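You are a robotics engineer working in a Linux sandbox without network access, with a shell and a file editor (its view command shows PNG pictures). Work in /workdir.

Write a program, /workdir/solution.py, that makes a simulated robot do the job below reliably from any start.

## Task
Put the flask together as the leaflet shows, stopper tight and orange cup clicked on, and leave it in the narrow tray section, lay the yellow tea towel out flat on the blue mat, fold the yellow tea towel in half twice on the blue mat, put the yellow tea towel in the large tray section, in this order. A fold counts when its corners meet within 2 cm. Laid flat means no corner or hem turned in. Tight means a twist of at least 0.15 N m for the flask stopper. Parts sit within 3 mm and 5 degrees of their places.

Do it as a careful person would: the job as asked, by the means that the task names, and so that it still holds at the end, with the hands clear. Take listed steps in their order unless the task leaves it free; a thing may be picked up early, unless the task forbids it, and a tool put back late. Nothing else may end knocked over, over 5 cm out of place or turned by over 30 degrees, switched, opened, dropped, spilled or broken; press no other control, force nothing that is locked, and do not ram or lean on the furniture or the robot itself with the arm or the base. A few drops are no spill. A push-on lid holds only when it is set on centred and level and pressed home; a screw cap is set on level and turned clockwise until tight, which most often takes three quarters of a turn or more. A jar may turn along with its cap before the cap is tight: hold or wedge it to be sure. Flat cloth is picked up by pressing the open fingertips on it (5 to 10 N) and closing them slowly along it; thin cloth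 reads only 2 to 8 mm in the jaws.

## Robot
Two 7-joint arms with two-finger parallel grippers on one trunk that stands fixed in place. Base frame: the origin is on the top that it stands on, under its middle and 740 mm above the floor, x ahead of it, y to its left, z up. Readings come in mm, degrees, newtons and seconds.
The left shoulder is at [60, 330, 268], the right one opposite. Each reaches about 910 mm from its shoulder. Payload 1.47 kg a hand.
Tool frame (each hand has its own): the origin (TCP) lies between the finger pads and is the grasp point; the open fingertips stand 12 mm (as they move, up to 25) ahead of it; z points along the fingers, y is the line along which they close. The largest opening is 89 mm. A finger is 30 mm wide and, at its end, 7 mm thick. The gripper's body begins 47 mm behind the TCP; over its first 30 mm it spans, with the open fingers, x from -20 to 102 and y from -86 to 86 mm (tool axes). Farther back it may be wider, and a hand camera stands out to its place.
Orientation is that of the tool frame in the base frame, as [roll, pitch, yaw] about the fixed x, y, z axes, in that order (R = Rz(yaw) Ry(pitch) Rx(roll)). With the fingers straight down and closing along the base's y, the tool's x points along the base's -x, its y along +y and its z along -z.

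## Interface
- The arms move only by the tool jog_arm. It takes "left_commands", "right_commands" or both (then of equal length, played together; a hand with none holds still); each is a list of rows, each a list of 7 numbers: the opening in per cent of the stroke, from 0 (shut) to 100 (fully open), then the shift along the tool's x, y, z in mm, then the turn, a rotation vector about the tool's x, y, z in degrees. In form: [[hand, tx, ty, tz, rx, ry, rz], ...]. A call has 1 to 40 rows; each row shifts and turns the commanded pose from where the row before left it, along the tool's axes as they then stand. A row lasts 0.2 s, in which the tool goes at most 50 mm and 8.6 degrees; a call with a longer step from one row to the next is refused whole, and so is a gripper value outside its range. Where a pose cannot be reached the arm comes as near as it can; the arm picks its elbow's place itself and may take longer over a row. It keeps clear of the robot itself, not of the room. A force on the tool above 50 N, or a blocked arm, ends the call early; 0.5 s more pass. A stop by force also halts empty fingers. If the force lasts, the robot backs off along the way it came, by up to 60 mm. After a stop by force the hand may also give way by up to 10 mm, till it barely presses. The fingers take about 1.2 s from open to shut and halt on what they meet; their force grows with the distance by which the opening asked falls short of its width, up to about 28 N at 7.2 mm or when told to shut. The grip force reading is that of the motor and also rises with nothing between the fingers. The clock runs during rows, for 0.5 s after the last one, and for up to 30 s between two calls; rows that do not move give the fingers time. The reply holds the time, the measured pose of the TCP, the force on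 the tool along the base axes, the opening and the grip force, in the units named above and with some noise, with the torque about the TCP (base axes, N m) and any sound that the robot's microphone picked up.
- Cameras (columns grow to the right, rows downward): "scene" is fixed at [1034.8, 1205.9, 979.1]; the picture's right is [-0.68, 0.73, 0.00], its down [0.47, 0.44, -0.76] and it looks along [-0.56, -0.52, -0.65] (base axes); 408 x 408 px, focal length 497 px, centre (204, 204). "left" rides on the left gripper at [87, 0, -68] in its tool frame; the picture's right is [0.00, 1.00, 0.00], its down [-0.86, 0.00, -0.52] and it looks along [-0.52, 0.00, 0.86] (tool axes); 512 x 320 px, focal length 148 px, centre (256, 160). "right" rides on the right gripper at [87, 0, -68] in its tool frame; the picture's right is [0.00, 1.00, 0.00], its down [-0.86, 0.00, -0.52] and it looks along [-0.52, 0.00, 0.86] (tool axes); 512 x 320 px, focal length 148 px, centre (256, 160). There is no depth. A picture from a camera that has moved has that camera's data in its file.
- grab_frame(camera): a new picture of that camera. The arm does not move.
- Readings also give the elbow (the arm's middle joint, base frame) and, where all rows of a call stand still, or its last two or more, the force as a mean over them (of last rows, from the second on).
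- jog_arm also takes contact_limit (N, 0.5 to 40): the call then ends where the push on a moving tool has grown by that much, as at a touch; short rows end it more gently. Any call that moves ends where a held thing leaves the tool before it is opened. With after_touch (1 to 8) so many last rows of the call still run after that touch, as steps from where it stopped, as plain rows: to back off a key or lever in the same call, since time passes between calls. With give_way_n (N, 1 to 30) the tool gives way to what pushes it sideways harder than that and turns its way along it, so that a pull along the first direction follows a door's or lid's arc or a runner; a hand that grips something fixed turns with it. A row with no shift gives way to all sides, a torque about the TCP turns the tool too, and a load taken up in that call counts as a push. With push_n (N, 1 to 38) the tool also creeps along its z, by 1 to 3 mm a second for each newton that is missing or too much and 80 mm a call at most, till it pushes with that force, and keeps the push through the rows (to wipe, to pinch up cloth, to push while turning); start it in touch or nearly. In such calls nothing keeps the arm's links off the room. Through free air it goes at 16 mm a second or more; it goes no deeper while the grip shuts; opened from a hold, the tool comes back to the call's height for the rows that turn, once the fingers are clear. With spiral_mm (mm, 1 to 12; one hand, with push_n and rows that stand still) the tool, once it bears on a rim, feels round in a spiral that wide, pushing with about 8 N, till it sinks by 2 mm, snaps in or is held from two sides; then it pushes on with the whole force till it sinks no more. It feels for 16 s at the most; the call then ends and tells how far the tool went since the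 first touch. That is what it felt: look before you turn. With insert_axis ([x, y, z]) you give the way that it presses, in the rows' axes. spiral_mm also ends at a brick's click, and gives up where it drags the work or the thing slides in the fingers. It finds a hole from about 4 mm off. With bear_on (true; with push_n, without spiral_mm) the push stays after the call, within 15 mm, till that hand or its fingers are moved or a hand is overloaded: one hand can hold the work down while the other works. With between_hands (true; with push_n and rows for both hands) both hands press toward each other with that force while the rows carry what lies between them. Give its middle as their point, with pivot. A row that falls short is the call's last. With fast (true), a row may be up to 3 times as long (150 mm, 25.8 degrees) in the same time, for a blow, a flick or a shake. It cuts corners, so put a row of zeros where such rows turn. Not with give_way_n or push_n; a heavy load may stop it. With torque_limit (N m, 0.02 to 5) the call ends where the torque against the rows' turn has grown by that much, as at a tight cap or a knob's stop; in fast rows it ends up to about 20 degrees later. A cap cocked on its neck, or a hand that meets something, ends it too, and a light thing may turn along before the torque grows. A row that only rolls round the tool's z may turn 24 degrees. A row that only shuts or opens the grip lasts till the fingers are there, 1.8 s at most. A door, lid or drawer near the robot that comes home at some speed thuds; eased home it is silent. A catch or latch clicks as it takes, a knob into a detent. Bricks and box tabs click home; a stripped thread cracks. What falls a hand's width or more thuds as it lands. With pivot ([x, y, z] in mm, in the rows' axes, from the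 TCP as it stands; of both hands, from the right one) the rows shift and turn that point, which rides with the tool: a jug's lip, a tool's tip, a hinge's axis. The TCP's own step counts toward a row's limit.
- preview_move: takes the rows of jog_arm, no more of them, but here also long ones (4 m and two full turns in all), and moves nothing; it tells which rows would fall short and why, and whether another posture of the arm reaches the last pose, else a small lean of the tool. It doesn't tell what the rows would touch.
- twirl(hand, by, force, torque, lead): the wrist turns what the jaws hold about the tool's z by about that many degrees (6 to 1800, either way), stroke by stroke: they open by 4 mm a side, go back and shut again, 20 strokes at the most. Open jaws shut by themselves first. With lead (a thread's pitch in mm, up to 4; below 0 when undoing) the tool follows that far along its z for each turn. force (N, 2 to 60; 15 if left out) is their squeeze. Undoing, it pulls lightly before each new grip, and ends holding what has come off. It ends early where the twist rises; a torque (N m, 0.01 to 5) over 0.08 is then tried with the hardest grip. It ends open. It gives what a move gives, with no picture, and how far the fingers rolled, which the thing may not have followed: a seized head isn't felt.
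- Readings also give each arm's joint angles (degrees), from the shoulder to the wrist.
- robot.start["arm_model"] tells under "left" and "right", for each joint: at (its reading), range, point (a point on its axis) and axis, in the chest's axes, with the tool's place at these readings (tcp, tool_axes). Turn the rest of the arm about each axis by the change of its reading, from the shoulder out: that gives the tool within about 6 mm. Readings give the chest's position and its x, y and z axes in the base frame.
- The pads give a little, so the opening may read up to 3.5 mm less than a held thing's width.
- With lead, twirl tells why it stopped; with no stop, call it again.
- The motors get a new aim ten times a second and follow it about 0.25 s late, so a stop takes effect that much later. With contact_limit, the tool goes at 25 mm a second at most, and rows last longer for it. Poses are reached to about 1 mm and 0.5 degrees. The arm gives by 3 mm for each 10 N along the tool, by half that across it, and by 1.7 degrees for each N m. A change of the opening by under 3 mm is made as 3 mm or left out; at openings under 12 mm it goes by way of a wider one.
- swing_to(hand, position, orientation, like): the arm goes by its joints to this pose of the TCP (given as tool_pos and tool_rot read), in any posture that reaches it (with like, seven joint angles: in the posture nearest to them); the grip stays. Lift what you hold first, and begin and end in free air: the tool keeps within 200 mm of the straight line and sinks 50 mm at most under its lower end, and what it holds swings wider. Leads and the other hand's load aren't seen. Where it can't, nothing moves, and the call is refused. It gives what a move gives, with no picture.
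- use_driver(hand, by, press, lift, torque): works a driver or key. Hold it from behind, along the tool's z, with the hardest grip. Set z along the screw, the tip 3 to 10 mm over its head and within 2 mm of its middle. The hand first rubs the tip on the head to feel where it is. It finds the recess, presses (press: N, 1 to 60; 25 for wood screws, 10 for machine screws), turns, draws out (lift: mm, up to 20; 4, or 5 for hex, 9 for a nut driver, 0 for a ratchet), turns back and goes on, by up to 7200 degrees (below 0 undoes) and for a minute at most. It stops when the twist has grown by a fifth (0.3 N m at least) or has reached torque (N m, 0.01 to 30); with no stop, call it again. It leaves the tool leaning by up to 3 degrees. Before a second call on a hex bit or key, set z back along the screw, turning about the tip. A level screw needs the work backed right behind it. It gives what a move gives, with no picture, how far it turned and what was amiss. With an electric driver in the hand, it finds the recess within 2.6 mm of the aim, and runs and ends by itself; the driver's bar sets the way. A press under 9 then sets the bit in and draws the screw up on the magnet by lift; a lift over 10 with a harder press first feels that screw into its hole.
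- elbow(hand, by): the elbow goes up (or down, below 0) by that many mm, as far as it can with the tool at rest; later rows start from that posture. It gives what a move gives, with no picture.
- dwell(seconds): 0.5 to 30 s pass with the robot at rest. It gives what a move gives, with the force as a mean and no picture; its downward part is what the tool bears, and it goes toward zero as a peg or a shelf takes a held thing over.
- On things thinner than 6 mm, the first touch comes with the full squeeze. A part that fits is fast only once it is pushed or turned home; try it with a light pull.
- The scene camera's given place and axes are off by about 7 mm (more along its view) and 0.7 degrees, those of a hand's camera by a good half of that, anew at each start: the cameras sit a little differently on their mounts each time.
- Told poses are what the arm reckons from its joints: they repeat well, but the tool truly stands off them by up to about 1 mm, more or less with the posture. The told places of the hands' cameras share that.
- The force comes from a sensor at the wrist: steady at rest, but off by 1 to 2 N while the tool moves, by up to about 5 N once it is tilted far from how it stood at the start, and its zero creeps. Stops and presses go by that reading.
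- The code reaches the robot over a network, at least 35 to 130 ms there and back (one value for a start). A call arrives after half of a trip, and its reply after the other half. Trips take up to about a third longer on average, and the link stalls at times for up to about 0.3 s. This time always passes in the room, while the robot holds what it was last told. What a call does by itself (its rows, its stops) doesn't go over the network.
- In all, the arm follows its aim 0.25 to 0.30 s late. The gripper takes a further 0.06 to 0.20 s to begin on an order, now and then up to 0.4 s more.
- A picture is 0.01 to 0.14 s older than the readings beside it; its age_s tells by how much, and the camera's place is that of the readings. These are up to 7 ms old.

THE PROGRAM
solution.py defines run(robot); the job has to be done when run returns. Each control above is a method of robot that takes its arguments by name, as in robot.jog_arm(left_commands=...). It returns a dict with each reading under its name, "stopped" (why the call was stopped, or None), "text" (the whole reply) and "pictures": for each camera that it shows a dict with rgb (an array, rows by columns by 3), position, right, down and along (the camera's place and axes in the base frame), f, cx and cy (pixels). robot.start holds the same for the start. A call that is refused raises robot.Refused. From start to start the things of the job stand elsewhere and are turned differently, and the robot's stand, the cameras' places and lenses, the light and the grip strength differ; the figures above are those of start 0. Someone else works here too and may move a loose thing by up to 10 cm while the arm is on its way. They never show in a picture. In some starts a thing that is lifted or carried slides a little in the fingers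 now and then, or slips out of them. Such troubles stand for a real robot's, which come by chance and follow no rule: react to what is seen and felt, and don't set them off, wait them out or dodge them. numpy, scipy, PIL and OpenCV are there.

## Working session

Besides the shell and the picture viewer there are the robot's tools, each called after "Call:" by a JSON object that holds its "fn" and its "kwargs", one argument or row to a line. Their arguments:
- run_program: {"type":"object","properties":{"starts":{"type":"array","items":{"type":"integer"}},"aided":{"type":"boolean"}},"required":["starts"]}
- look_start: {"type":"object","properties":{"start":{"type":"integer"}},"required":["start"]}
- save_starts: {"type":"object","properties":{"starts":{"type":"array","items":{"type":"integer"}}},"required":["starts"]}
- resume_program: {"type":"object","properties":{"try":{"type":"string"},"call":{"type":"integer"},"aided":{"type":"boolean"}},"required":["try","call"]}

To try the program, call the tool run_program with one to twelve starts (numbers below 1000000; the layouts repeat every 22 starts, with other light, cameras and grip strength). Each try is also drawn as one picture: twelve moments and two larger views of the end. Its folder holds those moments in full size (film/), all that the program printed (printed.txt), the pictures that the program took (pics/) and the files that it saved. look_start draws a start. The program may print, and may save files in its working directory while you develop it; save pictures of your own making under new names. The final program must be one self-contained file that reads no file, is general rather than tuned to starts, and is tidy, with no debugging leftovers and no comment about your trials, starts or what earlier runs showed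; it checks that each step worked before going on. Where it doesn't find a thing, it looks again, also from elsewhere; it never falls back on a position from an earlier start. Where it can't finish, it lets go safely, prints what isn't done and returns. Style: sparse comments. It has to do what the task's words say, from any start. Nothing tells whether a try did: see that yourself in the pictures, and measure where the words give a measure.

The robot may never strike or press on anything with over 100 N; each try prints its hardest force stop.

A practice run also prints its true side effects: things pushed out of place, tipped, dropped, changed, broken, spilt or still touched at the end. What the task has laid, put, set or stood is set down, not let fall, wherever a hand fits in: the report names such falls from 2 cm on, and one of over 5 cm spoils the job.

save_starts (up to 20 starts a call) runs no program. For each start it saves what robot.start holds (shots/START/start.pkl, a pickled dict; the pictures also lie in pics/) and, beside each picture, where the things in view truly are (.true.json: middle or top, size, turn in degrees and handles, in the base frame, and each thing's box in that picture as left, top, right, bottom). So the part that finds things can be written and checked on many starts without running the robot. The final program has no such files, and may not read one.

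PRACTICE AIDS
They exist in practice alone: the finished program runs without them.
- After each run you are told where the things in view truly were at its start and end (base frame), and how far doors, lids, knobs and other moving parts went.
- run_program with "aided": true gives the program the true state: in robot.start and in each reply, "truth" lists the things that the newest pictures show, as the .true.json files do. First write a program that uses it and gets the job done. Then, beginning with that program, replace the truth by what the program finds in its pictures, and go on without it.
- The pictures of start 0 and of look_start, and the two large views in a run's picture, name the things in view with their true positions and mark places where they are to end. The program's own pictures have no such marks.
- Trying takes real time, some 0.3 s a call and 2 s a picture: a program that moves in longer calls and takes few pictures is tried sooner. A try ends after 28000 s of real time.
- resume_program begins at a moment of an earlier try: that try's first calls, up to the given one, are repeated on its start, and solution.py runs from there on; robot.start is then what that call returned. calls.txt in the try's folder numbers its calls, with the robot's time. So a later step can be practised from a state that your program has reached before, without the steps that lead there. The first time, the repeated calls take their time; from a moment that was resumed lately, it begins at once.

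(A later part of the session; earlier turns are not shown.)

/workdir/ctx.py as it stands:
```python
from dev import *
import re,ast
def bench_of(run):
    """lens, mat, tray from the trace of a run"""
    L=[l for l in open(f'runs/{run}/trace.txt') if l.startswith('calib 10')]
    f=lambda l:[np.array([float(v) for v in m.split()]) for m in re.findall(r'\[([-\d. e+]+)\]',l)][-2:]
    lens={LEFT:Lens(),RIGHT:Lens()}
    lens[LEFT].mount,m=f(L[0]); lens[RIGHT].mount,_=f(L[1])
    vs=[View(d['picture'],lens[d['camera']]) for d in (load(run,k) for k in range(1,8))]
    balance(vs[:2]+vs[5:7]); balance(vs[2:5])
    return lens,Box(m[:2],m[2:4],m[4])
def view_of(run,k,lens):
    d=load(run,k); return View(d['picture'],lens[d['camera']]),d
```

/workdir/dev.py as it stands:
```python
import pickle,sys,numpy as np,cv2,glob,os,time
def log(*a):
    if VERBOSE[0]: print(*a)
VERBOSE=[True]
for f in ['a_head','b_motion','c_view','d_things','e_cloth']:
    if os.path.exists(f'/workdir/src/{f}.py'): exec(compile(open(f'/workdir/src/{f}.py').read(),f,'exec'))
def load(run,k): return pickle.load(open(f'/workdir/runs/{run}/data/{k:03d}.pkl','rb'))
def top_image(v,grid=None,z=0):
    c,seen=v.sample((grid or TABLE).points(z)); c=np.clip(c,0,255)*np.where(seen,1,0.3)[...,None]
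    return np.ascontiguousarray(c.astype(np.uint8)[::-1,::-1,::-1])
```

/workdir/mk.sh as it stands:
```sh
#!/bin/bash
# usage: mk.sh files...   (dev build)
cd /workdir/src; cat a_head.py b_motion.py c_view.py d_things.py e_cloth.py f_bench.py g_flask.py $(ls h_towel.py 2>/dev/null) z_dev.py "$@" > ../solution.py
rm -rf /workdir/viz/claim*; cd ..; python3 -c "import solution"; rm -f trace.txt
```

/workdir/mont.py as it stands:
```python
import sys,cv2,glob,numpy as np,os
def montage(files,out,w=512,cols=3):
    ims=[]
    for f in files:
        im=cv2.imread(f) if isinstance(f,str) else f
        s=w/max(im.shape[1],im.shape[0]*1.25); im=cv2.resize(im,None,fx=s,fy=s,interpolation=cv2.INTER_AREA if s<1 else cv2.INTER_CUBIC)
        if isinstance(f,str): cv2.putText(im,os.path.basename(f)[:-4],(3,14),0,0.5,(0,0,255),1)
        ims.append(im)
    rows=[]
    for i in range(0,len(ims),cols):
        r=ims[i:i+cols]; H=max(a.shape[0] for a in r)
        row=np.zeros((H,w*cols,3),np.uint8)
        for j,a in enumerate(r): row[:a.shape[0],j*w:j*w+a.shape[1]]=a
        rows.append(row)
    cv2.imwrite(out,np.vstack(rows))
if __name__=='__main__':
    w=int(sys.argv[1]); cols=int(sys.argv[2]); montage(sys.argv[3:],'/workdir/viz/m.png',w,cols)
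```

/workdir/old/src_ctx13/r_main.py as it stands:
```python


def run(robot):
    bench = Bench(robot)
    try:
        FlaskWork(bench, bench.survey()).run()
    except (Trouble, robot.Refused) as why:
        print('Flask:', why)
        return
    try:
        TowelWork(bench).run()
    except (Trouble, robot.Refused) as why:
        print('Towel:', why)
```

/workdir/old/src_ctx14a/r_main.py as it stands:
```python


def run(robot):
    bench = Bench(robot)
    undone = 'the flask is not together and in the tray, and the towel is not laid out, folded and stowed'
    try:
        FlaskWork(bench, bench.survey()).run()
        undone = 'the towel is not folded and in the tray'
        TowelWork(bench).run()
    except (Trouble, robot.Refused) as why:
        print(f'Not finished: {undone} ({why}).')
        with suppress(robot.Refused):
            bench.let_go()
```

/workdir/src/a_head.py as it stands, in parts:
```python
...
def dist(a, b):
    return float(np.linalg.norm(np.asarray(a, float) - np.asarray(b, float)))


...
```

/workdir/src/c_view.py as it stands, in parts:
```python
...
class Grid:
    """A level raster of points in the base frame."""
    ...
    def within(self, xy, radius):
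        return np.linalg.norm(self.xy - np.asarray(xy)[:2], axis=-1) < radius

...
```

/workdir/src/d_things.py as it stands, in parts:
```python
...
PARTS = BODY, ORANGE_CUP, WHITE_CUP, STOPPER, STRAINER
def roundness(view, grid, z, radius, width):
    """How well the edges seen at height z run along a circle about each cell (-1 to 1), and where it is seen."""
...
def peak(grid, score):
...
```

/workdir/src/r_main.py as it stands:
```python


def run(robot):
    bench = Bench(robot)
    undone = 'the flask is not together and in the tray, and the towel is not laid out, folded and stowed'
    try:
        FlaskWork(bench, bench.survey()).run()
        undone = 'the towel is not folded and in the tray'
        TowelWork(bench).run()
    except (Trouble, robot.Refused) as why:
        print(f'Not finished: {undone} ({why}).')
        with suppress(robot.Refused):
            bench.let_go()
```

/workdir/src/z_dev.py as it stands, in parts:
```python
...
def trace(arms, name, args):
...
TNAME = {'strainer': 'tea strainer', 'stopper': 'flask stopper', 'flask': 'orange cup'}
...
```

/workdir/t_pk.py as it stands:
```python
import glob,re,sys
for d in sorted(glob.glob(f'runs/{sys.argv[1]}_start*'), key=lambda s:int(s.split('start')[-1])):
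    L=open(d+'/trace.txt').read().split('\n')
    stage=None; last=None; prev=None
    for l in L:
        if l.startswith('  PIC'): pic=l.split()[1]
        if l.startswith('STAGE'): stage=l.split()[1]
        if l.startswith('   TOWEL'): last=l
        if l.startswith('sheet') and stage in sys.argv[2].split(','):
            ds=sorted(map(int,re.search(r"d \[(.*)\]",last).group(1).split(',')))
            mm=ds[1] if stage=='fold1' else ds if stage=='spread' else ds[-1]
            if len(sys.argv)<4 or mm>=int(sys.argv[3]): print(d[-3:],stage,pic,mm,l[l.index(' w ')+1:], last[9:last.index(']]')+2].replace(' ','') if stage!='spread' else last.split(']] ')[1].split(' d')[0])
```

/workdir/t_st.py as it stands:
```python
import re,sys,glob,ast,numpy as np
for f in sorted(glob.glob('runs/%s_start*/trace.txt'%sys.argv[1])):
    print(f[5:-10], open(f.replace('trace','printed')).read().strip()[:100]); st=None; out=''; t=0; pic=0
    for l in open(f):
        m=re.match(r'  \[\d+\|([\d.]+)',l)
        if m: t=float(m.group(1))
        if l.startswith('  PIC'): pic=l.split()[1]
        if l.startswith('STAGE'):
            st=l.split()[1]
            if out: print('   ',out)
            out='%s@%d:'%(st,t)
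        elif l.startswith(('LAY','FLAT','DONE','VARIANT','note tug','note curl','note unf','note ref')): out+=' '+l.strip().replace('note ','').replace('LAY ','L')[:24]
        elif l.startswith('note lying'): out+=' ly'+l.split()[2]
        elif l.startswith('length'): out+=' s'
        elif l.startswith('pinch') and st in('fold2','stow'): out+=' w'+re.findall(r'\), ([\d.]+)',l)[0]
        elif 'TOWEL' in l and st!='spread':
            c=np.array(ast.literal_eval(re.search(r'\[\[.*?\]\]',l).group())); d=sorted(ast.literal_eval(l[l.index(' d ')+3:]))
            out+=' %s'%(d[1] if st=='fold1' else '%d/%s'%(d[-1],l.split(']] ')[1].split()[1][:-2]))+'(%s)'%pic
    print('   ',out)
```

```bash
cd /workdir; python3 t_st.py 064 | cut -c1-260; python3 t_pk.py 064 fold1 | cut -c1-170
```

```text
064_start105 
    spread@375: s s s s L1 L-1 tug FLAT
    fold1@730: 6(40) 6(42)
    fold2@776: w6.7 ly0 350/117(43) 15/26(44) 9/16(45)
    stow@816: 9/16(48) w9.3 w9.6 w7.5 ly97 5/125(49) 19/79(50) 9/36(51) 12/27(52) 13/27(53) DONE 13
    spread@919: unfold [405.04967877 796 s s s L1 L-1 tug curl (-1, 1) 0 curl (1, -1) 0 curl (-1, 1) 1 curl (1, -1) 1 L1 L-1 tug curl (1, -1) 0 curl (1, -1) 1 L1 L-1 tug curl (1, -1) 0 curl (1, -1) 1 L1 s L1 L-1 tug FLAT
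    fold1@1930: 7(125) 7(127)
    fold2@1974: w4.9 ly0 350/119(128) 11/24(129) 9/18(130)
    stow@2015: 9/18(133) w6.7 ly193 11/137(134) w6.4 ly26 8/127(135) w6.4 ly75 16/128(136) 14/81(137) 35/46(138) 17/22(139) 18/21(140) 17/21(141) 18/21(142)
    spread@2170:
064_start106 
    spread@423: s L1 L-1 s s s s s L1 L-1 tug FLAT
    fold1@988: 3(52) 3(54)
    fold2@1034: w6.1 ly0 359/111(55) 13/33(56) 4/17(57)
    stow@1075: 4/17(60) w7.6 ly27 11/127(61) w8.4 ly44 4/125(62) w5.7 ly303 37/136(63) 60/78(64) 9/37(65) 20/28(66) 17/28(67) DONE 17
    spread@1189: unfold [385.1737081  808 s L1 L-1 tug curl (-1, -1) 0 curl (-1, -1) 1 L1 L-1 tug FLAT
    fold1@1611: 9(98) 9(100)
    fold2@1657: w3.1 ly0 356/127(101) 22/25(102) 10/23(103)
    stow@1704: 10/23(106) w9.7 w5.2 ly383 17/141(107) w6.7 ly494 24/127(108) 39/70(109) 8/41(110) 11/27(111) 11/24(112) 12/24(113) 12/25(114)
    spread@1855:
064_start107 
    spread@384: s L1 L-1 tug FLAT
    fold1@592: 3(37) 3(39)
    fold2@638: w7.6 ly0 359/114(40) 9/19(41) 6/17(42)
    stow@679: 6/17(45) w7.9 ly145 9/124(46) w7.9 ly48 8/132(47) w6.1 ly87 47/131(48) 52/76(49) 5/37(50) 22/27(51) 20/22(52) 17/22(53) 15/22(54)
    spread@832: unfold [405.04       746 s s s s s L1 L-1 tug FLAT
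    fold1@1263: 18(71) 18(73)
    fold2@1304: w3.2 ly0 353/114(74) 29/33(75) 31/24(76)
    stow@1345: 31/24(79) w6.8 ly0 24/140(80) 40/80(81) 21/37(82) 26/30(83) 28/30(84) DONE 28
064_start108 
    spread@372: s L1 L-1 tug FLAT
    fold1@570: 3(37) 3(39)
    fold2@612: w6.5 ly0 352/112(40) 7/19(41) 4/15(42)
    stow@651: 4/15(45) w7.2 ly225 18/129(46) w7.6 ly122 9/129(47) w8.4 ly347 7/131(48) 22/80(49) 9/37(50) 7/21(51) 7/21(52) DONE 7
    spread@759: unfold [381.04088846 808 s L-1 tug curl (-1, 1) 0 curl (-1, 1) 1 L1 L-1 tug FLAT
    fold1@1129: 6(83) 6(85)
    fold2@1167: w3.6 ly0 346/132(86) 20/38(87) 19/37(88)
    stow@1212: 19/37(91) w7.2 ly416 27/129(92) w6.5 ly358 27/129(93) w6.5 ly435 34/133(94) 44/80(95) 22/55(96) 33/46(97) 21/40(98) 21/44(99) 21/45(100)
    spread@1357: unfold [391.1737081  812 s s s s s s L1 L-1 tug FLAT
    fold1@1812: 5(118) 5(120)
    fold2@1856: w4.0 ly0 356/122(121) 24/36(122) 25/43(123) 25/23(124) 25/22(125)
    spread@1934:
064_start109 Flask: the stopper was not found
    
064_start110 Flask: the white cup does not sit in its place
    
064_start111 
    spread@378: s L1 L-1 tug FLAT
    fold1@575: 10(37) 10(39)
    fold2@620: w2.9 ly0 350/125(40) 55/32(41) 15/22(42)
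    stow@662: 15/22(45) w7.2 ly132 30/142(46) w6.1 ly306 39/138(47) w7.5 ly49 36/137(48) 46/83(49) 6/37(50) 10/25(51) 7/21(52) DONE 7
    spread@771: unfold [389.06109063 756 s L1 L-1 tug FLAT
    fold1@1009: 6(65) 6(67)
    fold2@1055: w3.2 ly0 347/127(68) 23/38(69) 22/39(70) 21/31(71) 21/31(72)
    spread@1143: unfold [397.04 471.04] s s s s L1 L-1 tug curl (-1, -1) 0 curl (-1, 1) 0 curl (1, -1) 0 curl (-1, 1) 1 L1 L-1 tug curl (-1, 1) 0 curl (1, -1) 0 curl (-1, 1) 1 curl (1, -1) 1 L1 L-1
064_start112 
    spread@368: s L1 L-1 tug FLAT
    fold1@571: 4(37) 4(39)
    fold2@616: w4.1 ly0 357/114(40) 18/23(41) 12/20(42)
    stow@655: 12/20(45) w8.1 ly209 10/128(46) w13.3 w11.1 ly238 33/126(47) 117/73(48) 138/44(49) 153/30(50) 154/29(51) 156/27(52) 157/27(53)
    spread@798: unfold [365.04       790 s s s s s L1 L-1 tug FLAT
    fold1@1217: 8(70) 8(72)
    fold2@1262: w3.3 ly0 348/118(73) 18/41(74) 11/42(75) 10/18(76)
    stow@1332: 10/18(79) w5.9 ly345 28/142(80) w9.6 w10.4 ly333 97/136(81) 125/87(82) 163/39(83) 174/31(84) 176/30(85) 177/26(86) 177/26(87)
    spread@1473: unfold [359.04       780 s L1 L-1 tug FLAT
    fold1@1714: 23(100) 23(102)
    fold2@1753: w3.3 ly0 346/118(103) 30/45(104) 33/46(105) 30/35(106) 30/30(107)
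    spread@1837:
064_start113 
    spread@366: s s s s s s s s s s s L1 L-1 L1 L-1 L1 L-1 L1 s L1 L-1 tug curl (1, -1) 0 FLAT
    fold1@1406: 9(62) 9(64)
    fold2@1450: w6.4 ly0 359/115(65) 13/25(66) 8/20(67)
    stow@1495: 8/20(70) w10.0 w7.2 ly151 26/140(71) w7.2 ly235 34/138(72) 33/86(73) 36/36(74) 11/23(75) 11/21(76) DONE 11
064_start114 
    spread@381: s L1 L-1 tug FLAT
    fold1@581: 5(41) 5(43)
    fold2@627: w4.8 ly0 352/112(44) 18/24(45) 11/23(46)
    stow@665: 11/23(49) w7.1 ly360 52/140(50) w8.8 ly435 53/142(51) w6.0 ly356 48/141(52) 59/82(53) 32/36(54) 8/26(55) 9/25(56) DONE 9
    spread@770: unfold [385.04       816 s L1 L-1 L1 L-1 tug FLAT
    fold1@1101: 4(71) 4(73)
    fold2@1144: w3.6 ly0 344/116(74) 20/39(75) 15/37(76) 20/23(77) 26/23(78)
    spread@1227: unfold [395.04       529 s s L1 L-1 tug curl (-1, 1) 0 curl (1, -1) 0 curl (1, -1) 1 tug L1 L-1 tug FLAT
    fold1@1712: 5(109) 5(111)
    fold2@1756: w5.6 ly0 352/119(112) 19/28(113) 18/18(114)
    stow@1795: 18/18(119) w5.6 ly294 15/126(120) w7.1 ly511 11/132(121) w9.5 ly273 15/129(122) 12/78(123) 15/38(124) 6/21(125) 6/21(126) DONE 6
064_start115 
    spread@368: s s s L1 L-1 tug FLAT
    fold1@657: 11(39) 11(41)
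    fold2@700: w4.0 ly0 350/121(42) 21/24(43) 15/21(44)
    stow@739: 15/21(47) w7.9 ly23 10/135(48) w6.5 ly358 32/130(49) w10.0 ly0 33/128(50) 103/76(51) 113/42(52) 127/34(53) 128/33(54) 127/26(55) 127/26(56)
    spread@887: unfold [403.04088846 792 s L1 L-1 tug L1 L-1 tug FLAT
    fold1@1268: 8(77) 8(79)
    fold2@1310: w3.1 ly0 351/126(80) 19/36(81) 16/25(82)
    stow@1350: 16/25(85) w6.5 ly0 7/136(86) 30/84(87) 21/37(88) 14/24(89) 14/23(90) DONE 14
064_start116 
    spread@369: s s s s L1 L-1 L1 L-1 tug curl (-1, 1) 0 curl (1, -1) 0 curl (-1, 1) 1 curl (1, -1) 1 L1 L-1 L1 s L1 L-1 tug curl (-1, 1) 0 curl (1, -1) 0 curl (-1, 1) 1 curl (1, -1) 1 L1 L-1 L1 L-1 tug curl (-1, 1) 0 curl (1, -1) 0 curl (-1, 1) 1 curl (1, -1)
    spread@2083:
105 fold1 42 6 w 145 150 l 436 439 flaps 0.31 gaps [-1, -1, 2, 6] diag [458, 459] [[436,554,16],[438,552,12],[442,115,2],[442,121,4]]
105 fold1 127 7 w 145 151 l 437 440 flaps 0.34 gaps [-3, -1, 2, 0] diag [461, 460] [[442,554,11],[441,549,2],[440,116,2],[443,122,3]]
106 fold1 54 3 w 145 151 l 437 440 flaps 0.52 gaps [-1, -1, 3, 1] diag [462, 460] [[442,554,2],[439,553,4],[439,119,5],[440,117,3]]
106 fold1 100 9 w 150 153 l 437 441 flaps 0.38 gaps [-1, -1, 4, 2] diag [463, 460] [[442,118,17],[434,121,13],[436,553,7],[442,552,7]]
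107 fold1 39 3 w 146 151 l 437 440 flaps 0.38 gaps [-1, -1, 7, 2] diag [462, 458] [[440,68,4],[442,66,3],[442,504,6],[442,504,8]]
107 fold1 73 18 w 146 152 l 437 440 flaps 0.41 gaps [-1, -1, 2, 4] diag [459, 462] [[443,67,8],[441,69,2],[438,505,5],[428,490,4]]
108 fold1 39 3 w 149 153 l 437 439 flaps 0.39 gaps [-1, 0, 2, 4] diag [461, 460] [[442,118,3],[441,117,2],[438,553,7],[441,553,9]]
108 fold1 85 6 w 144 152 l 438 442 flaps 0.42 gaps [9, -1, 4, 3] diag [456, 462] [[438,554,14],[442,551,2],[436,114,2],[439,119,8]]
108 fold1 120 5 w 143 150 l 436 440 flaps 0.38 gaps [-1, 10, 2, 3] diag [461, 455] [[437,556,4],[438,553,4],[439,117,11],[437,122,10]]
111 fold1 39 10 w 145 152 l 437 440 flaps 0.37 gaps [-1, -3, 3, 1] diag [460, 461] [[440,68,16],[434,76,11],[442,506,2],[442,503,4]]
111 fold1 67 6 w 146 152 l 436 440 flaps 0.41 gaps [1, 1, 3, 4] diag [458, 459] [[438,506,6],[443,502,5],[443,67,5],[441,70,2]]
112 fold1 39 4 w 146 153 l 438 441 flaps 0.37 gaps [-1, -2, 6, 4] diag [459, 459] [[441,119,11],[440,121,9],[441,553,6],[444,550,6]]
112 fold1 72 8 w 145 153 l 437 439 flaps 0.50 gaps [6, -1, 4, 3] diag [457, 462] [[441,553,2],[442,550,2],[437,115,2],[440,122,8]]
112 fold1 102 23 w 145 152 l 437 441 flaps 0.42 gaps [-1, 0, 2, 1] diag [463, 462] [[439,114,7],[443,124,10],[442,556,14],[426,539,12]]
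113 fold1 64 9 w 146 152 l 439 443 flaps 0.46 gaps [1, 5, 4, 4] diag [460, 458] [[441,115,5],[439,124,12],[439,554,9],[438,554,2]]
114 fold1 43 5 w 149 152 l 436 439 flaps 0.48 gaps [-1, -1, 1, 4] diag [459, 461] [[442,117,9],[442,117,2],[437,555,2],[440,551,11]]
114 fold1 73 4 w 143 153 l 435 441 flaps 0.52 gaps [10, -1, 7, 6] diag [452, 460] [[438,549,14],[435,550,11],[433,115,2],[436,117,2]]
114 fold1 111 5 w 146 151 l 435 441 flaps 0.43 gaps [-1, -1, 4, 4] diag [458, 460] [[440,552,18],[436,552,10],[439,118,2],[437,123,5]]
115 fold1 41 11 w 148 152 l 436 441 flaps 1.12 gaps [-1, -1, 1, 3] diag [462, 462] [[442,117,3],[443,118,2],[442,555,7],[432,551,5]]
115 fold1 79 8 w 147 152 l 438 441 flaps 0.60 gaps [0, 1, 4, 4] diag [460, 459] [[441,554,4],[444,547,3],[440,118,16],[435,117,13]]
```

```bash
cd /workdir; python3 t_pk.py 064 fold2,stow | cut -c1-150
```

```text
105 fold2 44 15 w 145 149 l 212 218 flaps 0.32 gaps [1, -2, 2, 0] diag [259, 260] [[438,554,12],[441,552,7],[443,540,26],[444,552,19]]
105 fold2 45 9 w 147 150 l 214 219 flaps 0.24 gaps [0, -2, 3, -1] diag [261, 260] [[439,555,10],[442,553,5],[444,548,14],[445,555,13]]
105 stow 48 9 w 145 150 l 213 219 flaps 0.26 gaps [-1, -2, 2, -1] diag [261, 260] [[439,555,10],[442,553,5],[444,548,14],[445,555,13]]
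105 stow 52 12 w 148 153 l 216 220 flaps 0.34 gaps [2, 1, 5, 1] diag [261, 257] [[447,759,9],[451,760,8],[441,754,13],[443,752,12]]
105 stow 53 13 w 147 153 l 214 218 flaps 0.35 gaps [2, 1, 5, 2] diag [257, 254] [[443,758,9],[452,762,8],[443,753,13],[443,752,11]]
105 fold2 129 11 w 145 153 l 215 222 flaps 0.26 gaps [0, -4, 0, 3] diag [259, 267] [[441,554,10],[441,549,2],[436,544,23],[438,546,24]]
105 fold2 130 9 w 145 153 l 218 223 flaps 0.27 gaps [-2, -3, 0, 0] diag [263, 266] [[442,554,6],[442,547,2],[437,554,18],[439,556,18]]
105 stow 133 9 w 145 154 l 218 224 flaps 0.27 gaps [-1, -2, 0, 0] diag [264, 265] [[442,554,6],[442,547,2],[437,554,18],[439,556,18]]
105 stow 139 17 w 149 160 l 213 225 flaps 0.23 gaps [-1, 1, 4, 1] diag [263, 257] [[443,748,16],[441,742,7],[444,756,22],[447,758,22]]
105 stow 140 18 w 151 162 l 214 225 flaps 0.22 gaps [0, 1, 4, 0] diag [263, 258] [[445,748,14],[442,742,7],[446,757,20],[448,759,20]]
105 stow 141 17 w 150 161 l 214 225 flaps 0.26 gaps [0, 2, 5, 0] diag [264, 257] [[450,749,15],[447,744,7],[451,758,21],[454,760,21]]
105 stow 142 18 w 150 161 l 214 224 flaps 0.25 gaps [0, 1, 5, 0] diag [264, 258] [[453,751,14],[450,745,7],[454,760,20],[457,762,20]]
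106 fold2 56 13 w 142 151 l 188 219 flaps 0.89 gaps [1, -1, 1, 11] diag [248, 262] [[443,554,2],[441,553,4],[439,557,13],[439,544,22]]
106 fold2 57 4 w 146 152 l 219 223 flaps 0.28 gaps [0, -4, 1, 3] diag [262, 268] [[443,554,2],[442,553,4],[440,557,12],[440,553,13]]
106 stow 60 4 w 146 151 l 219 223 flaps 0.31 gaps [-1, -4, 1, 2] diag [263, 268] [[443,554,2],[442,553,4],[440,557,12],[440,553,13]]
106 stow 66 20 w 146 153 l 219 226 flaps 0.35 gaps [1, -4, 3, 2] diag [264, 267] [[435,771,7],[430,776,9],[420,771,11],[415,768,16]]
106 stow 67 17 w 146 153 l 219 225 flaps 0.35 gaps [2, -4, 6, 2] diag [263, 262] [[436,772,7],[433,776,9],[423,773,11],[419,770,16]]
106 fold2 102 22 w 146 153 l 217 223 flaps 1.34 gaps [1, -3, 0, 1] diag [259, 264] [[434,557,13],[424,540,15],[437,553,6],[443,552,7]]
106 fold2 103 10 w 146 153 l 217 221 flaps 0.26 gaps [1, -3, 1, 1] diag [259, 263] [[435,557,11],[437,547,11],[437,554,5],[443,552,6]]
106 stow 106 10 w 146 154 l 217 221 flaps 0.26 gaps [1, -3, 1, 1] diag [259, 263] [[435,557,11],[437,547,11],[437,554,5],[443,552,6]]
106 stow 111 11 w 145 157 l 199 230 flaps 0.28 gaps [6, -1, 5, 1] diag [258, 258] [[421,784,16],[415,779,14],[423,775,11],[424,773,13]]
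106 stow 112 11 w 146 157 l 201 228 flaps 0.27 gaps [6, -1, 5, 1] diag [257, 258] [[427,786,15],[422,778,13],[428,776,9],[429,775,10]]
106 stow 113 12 w 147 159 l 203 229 flaps 0.29 gaps [4, -2, 4, 0] diag [262, 259] [[435,791,15],[430,785,14],[436,781,8],[436,779,9]]
106 stow 114 12 w 134 159 l 201 231 flaps 0.27 gaps [6, -1, 4, 0] diag [260, 258] [[435,792,15],[432,787,14],[435,781,7],[436,780,9]]
107 fold2 41 9 w 144 150 l 218 222 flaps 0.25 gaps [0, -3, 1, 2] diag [259, 264] [[440,508,7],[442,499,17],[442,505,4],[443,504,6]]
107 fold2 42 6 w 144 149 l 218 221 flaps 0.25 gaps [1, -2, 1, 3] diag [258, 263] [[441,508,7],[442,502,13],[442,505,4],[443,504,6]]
107 stow 45 6 w 144 150 l 219 222 flaps 0.25 gaps [0, -2, 1, 2] diag [260, 264] [[441,508,7],[442,502,13],[442,505,4],[443,504,6]]
107 stow 51 22 w 147 152 l 213 230 flaps 0.30 gaps [5, -1, 2, 0] diag [262, 266] [[430,701,12],[427,701,14],[449,700,7],[438,697,9]]
107 stow 52 20 w 147 152 l 213 231 flaps 0.30 gaps [6, -1, 3, 0] diag [261, 265] [[433,702,12],[431,702,14],[451,701,7],[441,698,9]]
107 stow 53 17 w 147 152 l 212 229 flaps 0.30 gaps [5, -1, 3, -1] diag [262, 263] [[436,703,12],[435,703,14],[452,702,7],[444,700,9]]
107 stow 54 15 w 146 151 l 209 229 flaps 0.40 gaps [6, -2, 3, -1] diag [259, 262] [[438,705,12],[437,705,13],[452,703,7],[446,702,9]]
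107 fold2 75 29 w 143 153 l 191 226 flaps 0.52 gaps [-1, -20, -1, -13] diag [262, 262] [[440,513,4],[427,487,23],[439,505,3],[427,487,4]]
107 fold2 76 31 w 144 153 l 220 227 flaps 0.39 gaps [-1, 0, -1, 5] diag [265, 269] [[439,516,3],[435,501,19],[439,505,2],[427,487,4]]
107 stow 79 31 w 144 153 l 221 229 flaps 0.35 gaps [-1, 1, -1, 4] diag [265, 269] [[439,516,3],[435,501,19],[439,505,2],[427,487,4]]
107 stow 83 26 w 146 155 l 213 226 flaps 0.35 gaps [0, 6, 2, 1] diag [263, 255] [[445,702,9],[425,701,25],[439,694,9],[419,707,9]]
107 stow 84 28 w 146 155 l 212 226 flaps 0.30 gaps [0, 6, 3, 0] diag [263, 257] [[448,704,10],[427,701,24],[440,695,9],[420,708,9]]
108 fold2 41 7 w 146 152 l 216 220 flaps 0.25 gaps [2, -2, 1, 3] diag [257, 262] [[438,557,8],[437,550,18],[439,553,5],[442,554,8]]
108 fold2 42 4 w 146 151 l 217 220 flaps 0.24 gaps [1, -2, 1, 3] diag [258, 262] [[439,557,8],[438,553,11],[439,553,5],[442,554,8]]
108 stow 45 4 w 146 152 l 217 220 flaps 0.24 gaps [2, -2, 1, 3] diag [258, 263] [[439,557,8],[438,553,11],[439,553,5],[442,554,8]]
108 stow 51 7 w 149 153 l 216 222 flaps 0.23 gaps [1, 0, 1, 4] diag [259, 261] [[427,773,15],[426,773,17],[430,767,10],[430,767,13]]
108 stow 52 7 w 149 153 l 215 221 flaps 0.25 gaps [1, 0, 1, 4] diag [258, 260] [[429,774,13],[429,774,15],[432,768,10],[432,769,12]]
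108 fold2 87 20 w 148 152 l 219 225 flaps 0.92 gaps [6, -2, 5, 3] diag [255, 263] [[439,554,13],[442,551,2],[426,539,13],[435,556,12]]
108 fold2 88 19 w 148 153 l 218 224 flaps 0.78 gaps [7, -3, 5, 2] diag [256, 265] [[441,554,10],[442,551,2],[425,543,12],[436,557,9]]
108 stow 91 19 w 148 152 l 218 224 flaps 0.86 gaps [7, -3, 5, 2] diag [255, 264] [[441,554,10],[442,551,2],[425,543,12],[436,557,9]]
108 stow 97 33 w 145 151 l 221 227 flaps 0.73 gaps [1, 5, 1, 0] diag [268, 260] [[434,764,11],[430,762,7],[405,779,29],[426,776,11]]
108 stow 98 21 w 146 151 l 205 217 flaps 1.13 gaps [4, 2, 4, -1] diag [256, 250] [[439,767,9],[439,765,8],[439,786,14],[439,775,12]]
108 stow 99 21 w 147 163 l 203 220 flaps 0.32 gaps [2, 0, 11, -10] diag [266, 244] [[439,768,11],[439,766,7],[439,787,18],[439,775,13]]
108 stow 100 21 w 125 159 l 198 219 flaps 0.32 gaps [2, 0, 12, -13] diag [269, 242] [[438,768,11],[437,767,7],[439,788,20],[439,776,13]]
108 fold2 122 24 w 60 154 l 212 236 flaps 1.04 gaps [3, 8, 1, -7] diag [266, 254] [[437,556,3],[444,549,3],[434,571,10],[431,552,17]]
108 fold2 123 25 w 50 154 l 209 235 flaps 1.26 gaps [2, 8, 1, -7] diag [266, 253] [[437,556,3],[444,549,3],[434,572,10],[435,555,10]]
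108 fold2 124 25 w 148 153 l 223 233 flaps 0.27 gaps [1, 0, 1, 4] diag [267, 272] [[437,556,3],[444,549,3],[435,572,10],[442,557,7]]
108 fold2 125 25 w 148 153 l 222 233 flaps 0.28 gaps [2, 0, 1, 4] diag [266, 271] [[437,556,3],[445,549,3],[435,572,9],[442,559,8]]
111 fold2 41 55 w 136 152 l 211 223 flaps 1.92 gaps [-1, -3, 0, -4] diag [261, 260] [[434,515,6],[433,460,21],[442,506,2],[444,503,3]]
111 fold2 42 15 w 141 152 l 221 225 flaps 0.25 gaps [-2, -3, 1, 4] diag [263, 266] [[437,516,7],[436,509,11],[442,506,2],[444,503,3]]
111 stow 45 15 w 141 154 l 222 226 flaps 0.26 gaps [-3, -3, 1, 4] diag [264, 268] [[437,516,7],[436,509,11],[442,506,2],[444,503,3]]
111 stow 51 10 w 145 149 l 211 217 flaps 0.24 gaps [2, 1, 1, 1] diag [256, 257] [[435,718,17],[428,718,17],[437,713,8],[436,715,9]]
111 stow 52 7 w 144 150 l 212 216 flaps 0.22 gaps [1, 0, 2, 1] diag [255, 257] [[439,721,16],[433,718,14],[440,716,7],[439,717,9]]
111 fold2 69 23 w 142 151 l 208 231 flaps 1.43 gaps [2, -5, -1, -22] diag [263, 263] [[439,506,5],[443,503,6],[435,517,5],[425,496,14]]
111 fold2 70 22 w 142 151 l 211 231 flaps 0.61 gaps [4, -23, 0, -8] diag [263, 264] [[439,506,5],[443,503,6],[435,518,5],[424,499,12]]
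111 fold2 71 21 w 143 151 l 183 229 flaps 1.43 gaps [2, -10, 0, -9] diag [263, 264] [[438,506,5],[443,503,6],[434,517,5],[424,498,12]]
111 fold2 72 21 w 143 151 l 189 229 flaps 1.66 gaps [3, -9, -1, -10] diag [263, 264] [[438,506,6],[443,503,6],[435,517,5],[425,498,12]]
112 fold2 41 18 w 146 152 l 221 226 flaps 0.60 gaps [1, -2, 1, 2] diag [264, 267] [[438,562,10],[433,545,12],[441,553,6],[443,551,6]]
112 fold2 42 12 w 146 151 l 221 227 flaps 0.27 gaps [0, -1, 1, 3] diag [264, 267] [[438,563,6],[440,551,10],[441,553,4],[443,552,5]]
112 stow 45 12 w 145 151 l 221 228 flaps 0.27 gaps [1, -1, 1, 2] diag [264, 267] [[438,563,6],[440,551,10],[441,553,4],[443,552,5]]
112 stow 50 153 w 148 158 l 197 210 flaps 0.26 gaps [6, 3, -1, 16] diag [234, 256] [[396,746,13],[387,749,14],[253,787,8],[399,741,9]]
112 stow 51 154 w 147 158 l 197 211 flaps 0.26 gaps [7, 2, -1, 16] diag [234, 258] [[399,747,12],[393,746,12],[254,787,8],[401,742,8]]
112 stow 52 156 w 140 158 l 198 210 flaps 0.27 gaps [11, 1, 1, 14] diag [230, 258] [[413,754,9],[409,754,14],[261,789,8],[411,745,7]]
112 stow 53 157 w 136 158 l 198 210 flaps 0.27 gaps [11, 1, 1, 14] diag [229, 259] [[416,754,9],[412,754,13],[263,788,8],[413,746,7]]
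112 fold2 74 18 w 148 150 l 204 219 flaps 2.32 gaps [4, -3, 2, 1] diag [256, 263] [[442,555,3],[442,551,2],[429,543,14],[437,547,23]]
112 fold2 75 11 w 147 150 l 204 223 flaps 2.14 gaps [2, -2, 2, 0] diag [260, 263] [[442,555,3],[442,551,2],[435,546,13],[437,557,16]]
112 fold2 76 10 w 148 151 l 215 223 flaps 0.33 gaps [1, -1, 2, 1] diag [261, 261] [[442,555,3],[442,551,2],[441,547,13],[438,557,16]]
112 stow 79 10 w 145 151 l 215 223 flaps 0.34 gaps [2, -1, 2, 0] diag [261, 261] [[442,555,3],[442,551,2],[441,547,13],[438,557,16]]
112 stow 84 174 w 142 161 l 214 222 flaps 0.27 gaps [7, 4, 1, 6] diag [251, 262] [[393,743,7],[238,787,8],[404,737,18],[406,740,10]]
112 stow 85 176 w 142 161 l 213 222 flaps 0.27 gaps [7, 4, 0, 6] diag [250, 264] [[390,741,7],[236,787,8],[403,733,15],[404,737,8]]
112 stow 86 177 w 147 161 l 213 222 flaps 0.29 gaps [6, 4, -1, 4] diag [254, 265] [[390,741,7],[234,788,8],[402,734,16],[404,737,8]]
112 stow 87 177 w 146 160 l 213 222 flaps 0.28 gaps [6, 4, 1, 4] diag [255, 265] [[388,739,7],[233,788,8],[401,732,15],[402,735,8]]
112 fold2 104 30 w 149 154 l 217 234 flaps 1.27 gaps [4, -2, -1, 1] diag [259, 271] [[431,531,14],[436,561,3],[449,551,10],[426,539,8]]
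112 fold2 105 33 w 149 155 l 218 238 flaps 1.05 gaps [3, -2, 0, -1] diag [265, 271] [[432,534,10],[439,566,2],[449,551,5],[426,538,5]]
112 fold2 106 30 w 149 155 l 205 232 flaps 1.11 gaps [2, -4, 0, 0] diag [262, 269] [[431,535,11],[439,564,2],[449,551,7],[426,538,6]]
112 fold2 107 30 w 148 155 l 208 229 flaps 0.74 gaps [9, -1, 2, 2] diag [253, 265] [[436,535,9],[441,565,2],[450,552,6],[426,539,5]]
113 fold2 66 13 w 146 154 l 216 220 flaps 0.42 gaps [-1, -4, 2, 3] diag [259, 263] [[436,541,25],[435,553,17],[438,554,9],[438,554,2]]
113 fold2 67 8 w 146 153 l 217 221 flaps 0.31 gaps [-2, -4, 2, 2] diag [260, 263] [[438,547,18],[437,555,9],[439,555,7],[440,554,2]]
113 stow 70 8 w 146 154 l 217 220 flaps 0.33 gaps [-1, -4, 3, 3] diag [258, 262] [[438,547,18],[437,555,9],[439,555,7],[440,554,2]]
113 stow 75 11 w 148 157 l 219 223 flaps 0.27 gaps [3, -1, 4, 2] diag [261, 262] [[424,747,18],[428,745,15],[432,739,12],[433,743,7]]
113 stow 76 11 w 148 157 l 218 223 flaps 0.26 gaps [3, 0, 3, 2] diag [260, 262] [[425,746,16],[429,745,12],[434,740,10],[434,743,7]]
114 fold2 45 18 w 144 153 l 219 224 flaps 0.27 gaps [3, -4, -1, 1] diag [259, 269] [[438,560,9],[437,542,22],[437,555,2],[441,551,9]]
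114 fold2 46 11 w 145 152 l 218 224 flaps 0.27 gaps [3, -4, -1, 1] diag [260, 268] [[438,560,8],[438,549,17],[437,555,2],[442,551,7]]
114 stow 49 11 w 145 152 l 218 224 flaps 0.28 gaps [2, -4, -1, 1] diag [261, 268] [[438,560,8],[438,549,17],[437,555,2],[442,551,7]]
114 stow 55 8 w 145 150 l 220 223 flaps 0.25 gaps [0, -1, 1, 0] diag [264, 263] [[434,780,16],[427,778,26],[428,776,7],[426,778,13]]
114 stow 56 9 w 146 151 l 220 224 flaps 0.24 gaps [0, -1, 1, 0] diag [265, 263] [[436,782,14],[430,779,25],[429,777,7],[428,779,12]]
114 fold2 75 20 w 145 149 l 212 224 flaps 6.19 gaps [0, -3, 3, 4] diag [253, 260] [[437,549,14],[437,550,7],[420,539,29],[417,553,32]]
114 fold2 76 15 w 146 149 l 186 225 flaps 2.32 gaps [0, -5, 2, -3] diag [260, 261] [[440,549,6],[440,551,2],[431,549,17],[431,561,16]]
114 fold2 77 20 w 142 154 l 210 226 flaps 2.24 gaps [-1, 1, 2, 6] diag [260, 257] [[440,549,5],[441,551,2],[428,565,19],[435,566,8]]
114 fold2 78 26 w 117 156 l 206 227 flaps 2.66 gaps [-1, 10, 3, 6] diag [261, 254] [[440,550,5],[441,551,2],[431,574,11],[436,568,7]]
114 fold2 113 19 w 141 153 l 213 221 flaps 0.36 gaps [-1, -3, 0, 2] diag [259, 265] [[440,552,13],[439,552,2],[438,541,28],[427,538,18]]
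114 fold2 114 18 w 146 153 l 218 222 flaps 0.25 gaps [-2, -2, 0, 0] diag [263, 266] [[441,553,9],[440,553,2],[441,552,18],[427,541,13]]
114 stow 119 18 w 145 153 l 218 222 flaps 0.25 gaps [-2, -2, 0, 1] diag [262, 265] [[441,553,9],[440,553,2],[441,552,18],[427,541,13]]
114 stow 125 6 w 145 152 l 213 218 flaps 0.40 gaps [0, -2, 5, -2] diag [263, 256] [[429,777,11],[430,779,7],[424,778,19],[425,781,17]]
114 stow 126 6 w 146 153 l 214 218 flaps 0.31 gaps [1, -2, 3, -1] diag [261, 259] [[431,779,10],[432,780,7],[427,777,17],[428,781,14]]
115 fold2 43 21 w 143 153 l 223 228 flaps 1.38 gaps [-2, -4, 0, 3] diag [265, 270] [[437,560,24],[436,539,13],[443,556,2],[434,551,3]]
115 fold2 44 15 w 144 152 l 223 228 flaps 0.39 gaps [-2, -2, 1, 2] diag [267, 268] [[440,565,10],[442,550,9],[443,555,3],[443,553,5]]
115 stow 47 15 w 143 153 l 223 228 flaps 0.42 gaps [-1, -4, 1, 1] diag [266, 269] [[440,565,10],[442,550,9],[443,555,3],[443,553,5]]
115 stow 53 127 w 98 166 l 181 210 flaps 0.67 gaps [11, 2, 4, 20] diag [226, 254] [[443,758,14],[437,761,16],[317,774,11],[438,754,7]]
115 stow 54 128 w 98 166 l 178 210 flaps 0.64 gaps [10, 1, 2, 20] diag [226, 257] [[447,761,12],[445,759,13],[320,773,11],[440,755,7]]
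115 stow 55 127 w 116 165 l 183 210 flaps 0.35 gaps [9, 0, 2, 20] diag [228, 257] [[448,752,13],[445,749,13],[324,778,11],[441,748,7]]
115 stow 56 127 w 119 166 l 183 210 flaps 0.35 gaps [10, 1, 2, 20] diag [228, 257] [[450,754,12],[448,750,13],[325,778,11],[443,749,7]]
115 fold2 81 19 w 124 154 l 202 227 flaps 1.03 gaps [-1, -3, 0, -8] diag [267, 260] [[441,554,3],[444,550,4],[440,564,12],[425,552,12]]
115 fold2 82 16 w 146 154 l 224 227 flaps 0.69 gaps [-2, -4, 1, 1] diag [268, 272] [[441,554,3],[445,550,4],[440,565,6],[431,558,8]]
115 stow 85 16 w 146 154 l 224 227 flaps 0.67 gaps [-1, -3, 1, 1] diag [269, 271] [[441,554,3],[445,550,4],[440,565,6],[431,558,8]]
115 stow 89 14 w 148 155 l 217 222 flaps 0.28 gaps [-1, 4, 2, 0] diag [264, 255] [[450,752,8],[448,750,9],[454,760,16],[451,764,17]]
115 stow 90 14 w 147 155 l 216 223 flaps 0.30 gaps [0, 3, 3, -1] diag [263, 255] [[453,755,7],[452,752,8],[459,763,14],[456,765,16]]
```

```bash
cd /workdir; grep -E "^(top|part|   TRUTH|  PIC|grasp|slipped|set on|press)" runs/064_start109/trace.txt | cut -c1-120 | tail -60; grep -E "^(top|part|   TRUTH|  PIC|grasp|slipped|set on|press)" runs/064_start110/trace.txt | cut -c1-120 | tail -32
```

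```text
   TRUTH white cup [303.0, 662.0, 20.0] 0 -167.0 [0.0, 40.0]
   TRUTH stopper [384.0, 611.0, 16.0] 0 38.0 [0.0, 31.0]
   TRUTH strainer [388.0, 680.0, 21.0] 0 145.0 [0.0, 42.0]
  PIC 24 left call 85
top strainer [389.3 679.4] 0.8
  PIC 25 left call 87
top strainer [387.1 679.8] 0.47
   TRUTH strainer [388.0, 680.0, 21.0] 0 145.0 [0.0, 42.0]
set on strainer -0.6994615892578508
press strainer 145.50019038549107 -0.49980961450893346
  PIC 26 left call 108
top stopper [391.6 603.3] 0.45
  PIC 27 left call 111
  PIC 28 left call 113
  PIC 29 left call 115
  PIC 30 left call 117
part orange cup [214.4 650.7] 0.9
part white cup [302.9 662.5] 0.89
part stopper [383.8 611.5] 0.58
   TRUTH orange cup [214.0, 650.0, 26.0] 0 -109.0 [0.0, 52.0]
   TRUTH white cup [303.0, 662.0, 20.0] 0 -167.0 [0.0, 40.0]
   TRUTH stopper [384.0, 611.0, 16.0] 0 38.0 [0.0, 31.0]
  PIC 31 left call 120
top stopper [391.2 603.1] 0.46
  PIC 32 left call 123
  PIC 33 left call 125
  PIC 34 left call 127
  PIC 35 left call 129
part orange cup [214.2 650.8] 0.9
part white cup [303.  662.5] 0.89
part stopper [383.8 611.8] 0.56
   TRUTH orange cup [214.0, 650.0, 26.0] 0 -109.0 [0.0, 52.0]
   TRUTH white cup [303.0, 662.0, 20.0] 0 -167.0 [0.0, 40.0]
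   TRUTH stopper [384.0, 611.0, 16.0] 0 38.0 [0.0, 31.0]
  PIC 36 left call 132
top stopper [391.4 603.3] 0.46
  PIC 37 left call 135
  PIC 38 left call 137
  PIC 39 left call 139
  PIC 40 left call 141
part orange cup [213.7 650.3] 0.9
part white cup [302.9 662.3] 0.87
part stopper [384.1 611.2] 0.5
   TRUTH orange cup [214.0, 650.0, 26.0] 0 -109.0 [0.0, 52.0]
   TRUTH white cup [303.0, 662.0, 20.0] 0 -167.0 [0.0, 40.0]
   TRUTH stopper [384.0, 611.0, 16.0] 0 38.0 [0.0, 31.0]
  PIC 41 left call 144
top stopper [382.3 611.5] 0.58
  PIC 42 left call 146
top stopper [391.5 602.9] 0.44
  PIC 43 left call 149
  PIC 44 left call 151
  PIC 45 left call 153
  PIC 46 left call 155
part orange cup [214.4 650.7] 0.9
part white cup [303.6 662.5] 0.89
part stopper [384.3 611.1] 0.44
   TRUTH orange cup [214.0, 650.0, 26.0] 0 -109.0 [0.0, 52.0]
   TRUTH white cup [303.0, 662.0, 20.0] 0 -167.0 [0.0, 40.0]
   TRUTH stopper [384.0, 611.0, 16.0] 0 38.0 [0.0, 31.0]
  PIC 26 left call 114
top stopper [426.6 296.5] 0.57
  PIC 27 left call 116
top stopper [426.8 295.9] 0.58
   TRUTH stopper [427.0, 296.0, 17.0] 0 66.0 [1.0, 32.0]
set on stopper -1.7001646424852197
press stopper 148.80232263706336 -0.19767736293664484
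  PIC 28 left call 138
top white cup [314.7 629.6] 0.88
  PIC 29 left call 140
top white cup [314.  629.7] 0.8
   TRUTH white cup [315.0, 630.0, 20.0] 0 86.0 [0.0, 40.0]
slipped white cup [369.8 545.  103.1]
  PIC 30 left call 151
top white cup [307.7 637.4] 0.07
  PIC 31 left call 154
  PIC 32 left call 156
  PIC 33 left call 158
  PIC 34 left call 160
part orange cup [236.2 650.9] 0.89
part white cup [337.2 525.2] 0.85
   TRUTH orange cup [236.0, 651.0, 26.0] 0 92.0 [0.0, 52.0]
   TRUTH white cup [335.0, 525.0, 22.0] 177 -67.0 [1.0, 44.0]
  PIC 35 left call 163
top white cup [334.2 528.3] 0.87
  PIC 36 left call 165
top white cup [337.6 524. ] 0.89
   TRUTH white cup [335.0, 525.0, 22.0] 177 -67.0 [1.0, 44.0]
set on white cup 29.69871827038085
set on spiral white cup 29.098718270380857
set on spiral white cup 29.098718270380857
press white cup 178.96680638438136 21.966806384381357
```

```bash
cd /workdir; cat show.py; python3 show.py 500 3 064_start109:26,41,42:170,60,340,200 064_start110:29,35,36:170,60,340,200
```

```text
import sys
from dev import *
from mont import montage
# usage: show.py W COLS run:k[:x0,y0,x1,y1] ...
ims=[]
for a in sys.argv[3:]:
    p=a.split(':'); 
    for k in p[1].split(','):
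        d=load(p[0],int(k)); im=d['picture']['rgb'][...,::-1]
        if len(p)>2: x0,y0,x1,y1=map(int,p[2].split(',')); im=im[y0:y1,x0:x1]
        elif d['camera']=='scene': im=im[110:300,20:300]
        else: im=im[:200,110:410]
        ims.append(np.ascontiguousarray(im))
montage(ims,'viz/m.png',int(sys.argv[1]),int(sys.argv[2]))
```

View /workdir/viz/m.png

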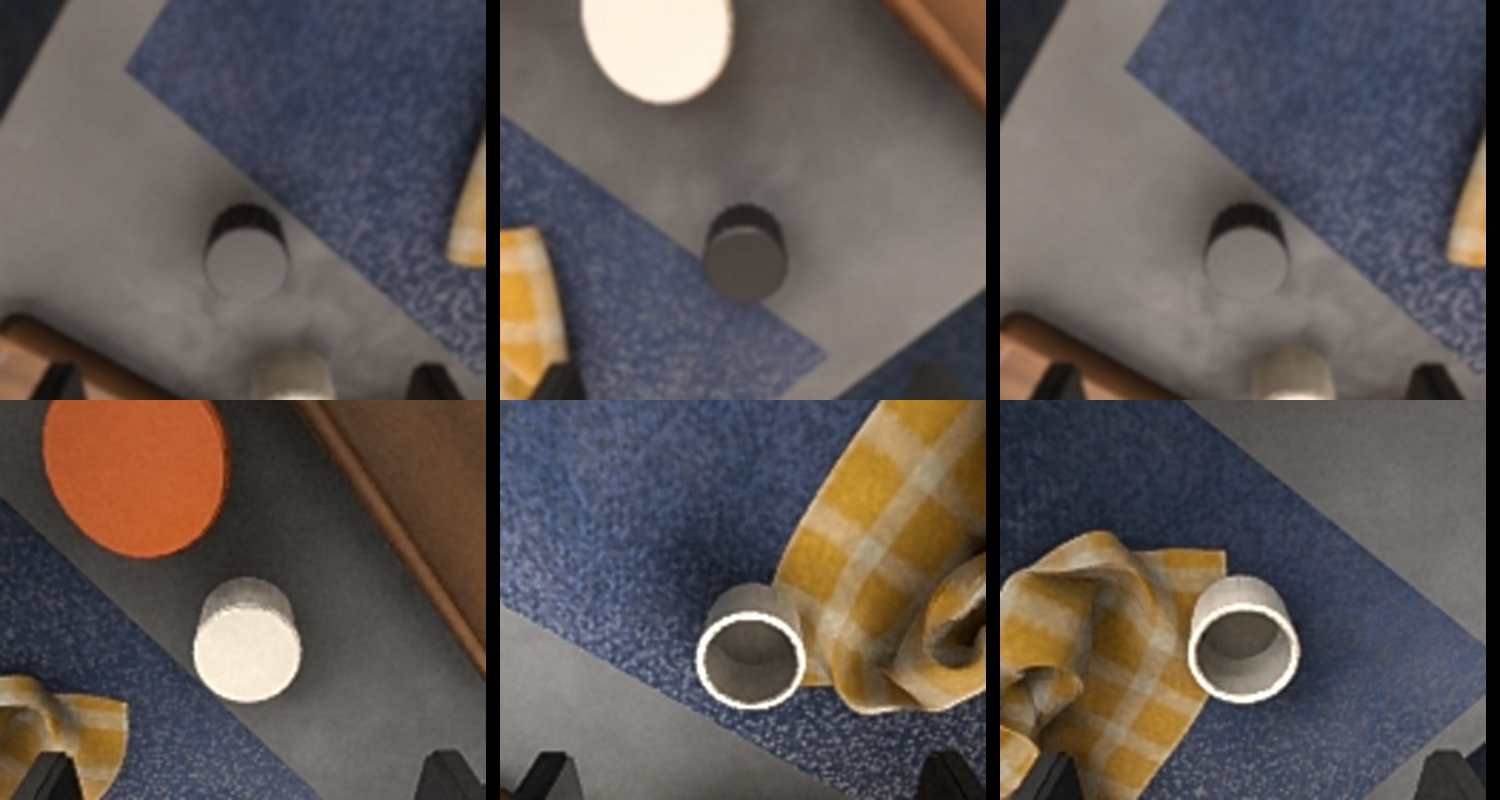

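```bash
cd /workdir; cp -r src old/src_ctx15a; cat > t_ft2.py <<'E'
from ctx import *
import glob,sys,re
def ft(view,part,near,z,w):
    grid = Grid(near - 60, near + 60, 0.6)
    score = np.mean([roundness(view, grid, z, rim, 0.8)[0] for rim in part.rims], axis=0)
    foot = roundness(view, grid, z - part.height, part.width / 2, 1.2)[0]
    out=[peak(grid, np.where(grid.within(near, 12), score, 0))]
    rough=peak(grid, np.where(grid.within(near, 12), score+w*foot, 0))[0]
    out.append(peak(grid, np.where(grid.within(rough, 3), score, 0)))
    return out, peak(grid,np.where(grid.within(near, 12), foot, 0))
N={p.name:p for p in PARTS}
n=0
for run in sorted(glob.glob('runs/064_start*')+glob.glob('runs/063_start*')):
    run=run[5:]
    try: lens,mat=bench_of(run)
    except Exception as e: continue
    pic=None
    for l in open(f'runs/{run}/trace.txt'):
        if l.startswith('  PIC'): pic=int(l.split()[1])
        m=re.match(r'top (.*) \[',l)
        if m and m.group(1) in N:
            part=N[m.group(1)]; v,d=view_of(run,pic,lens)
            near=np.array(d['state']['left_tool_pos'][:2]); z=d['state']['left_tool_pos'][2]-90
            (a,b),f=ft(v,part,near,z,0.6)
            t=np.array(d['truth'][TNAME.get(part.name,part.name)]['centre'][:2]); n+=1
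            if dist(a[0],b[0])>0.2 or b[1]<0.4 or dist(b[0],t)>4: print(run,pic,part.name,(a[0]-t).round(1),round(a[1],2),'|',(b[0]-t).round(1),round(b[1],2),'foot',(f[0]-t).round(1),round(f[1],2))
print(n)
E
./mk.sh r_main.py; time python3 t_ft2.py; rm -f trace.txt
```

```text
Traceback (most recent call last):
  File "/workdir/t_ft2.py", line 23, in <module>
    near=np.array(d['state']['left_tool_pos'][:2]); z=d['state']['left_tool_pos'][2]-90
                  ~~~~~~~~~~^^^^^^^^^^^^^^^^^
KeyError: 'left_tool_pos'

real	0m0.635s
user	0m0.730s
sys	0m0.088s
```

```bash
cd /workdir; python3 - <<'E'
import re
s=open('t_ft2.py').read()
s=s.replace("near=np.array(d['state']['left_tool_pos'][:2]); z=d['state']['left_tool_pos'][2]-90","P=last; near=np.array(P[:2]); z=P[2]-90")
s=s.replace("        m=re.match(r'top","        q=re.search(r' L p\\[(.*?)\\]',l)\n        if q: last=[float(x) for x in q.group(1).split(',')]\n        m=re.match(r'top")
open('t_ft2.py','w').write(s)
E
time python3 t_ft2.py; rm -f trace.txt
```

```text
Traceback (most recent call last):
  File "/workdir/t_ft2.py", line 27, in <module>
    t=np.array(d['truth'][TNAME.get(part.name,part.name)]['centre'][:2]); n+=1
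                          ^^^^^
NameError: name 'TNAME' is not defined

real	0m0.759s
user	0m0.754s
sys	0m0.106s
```

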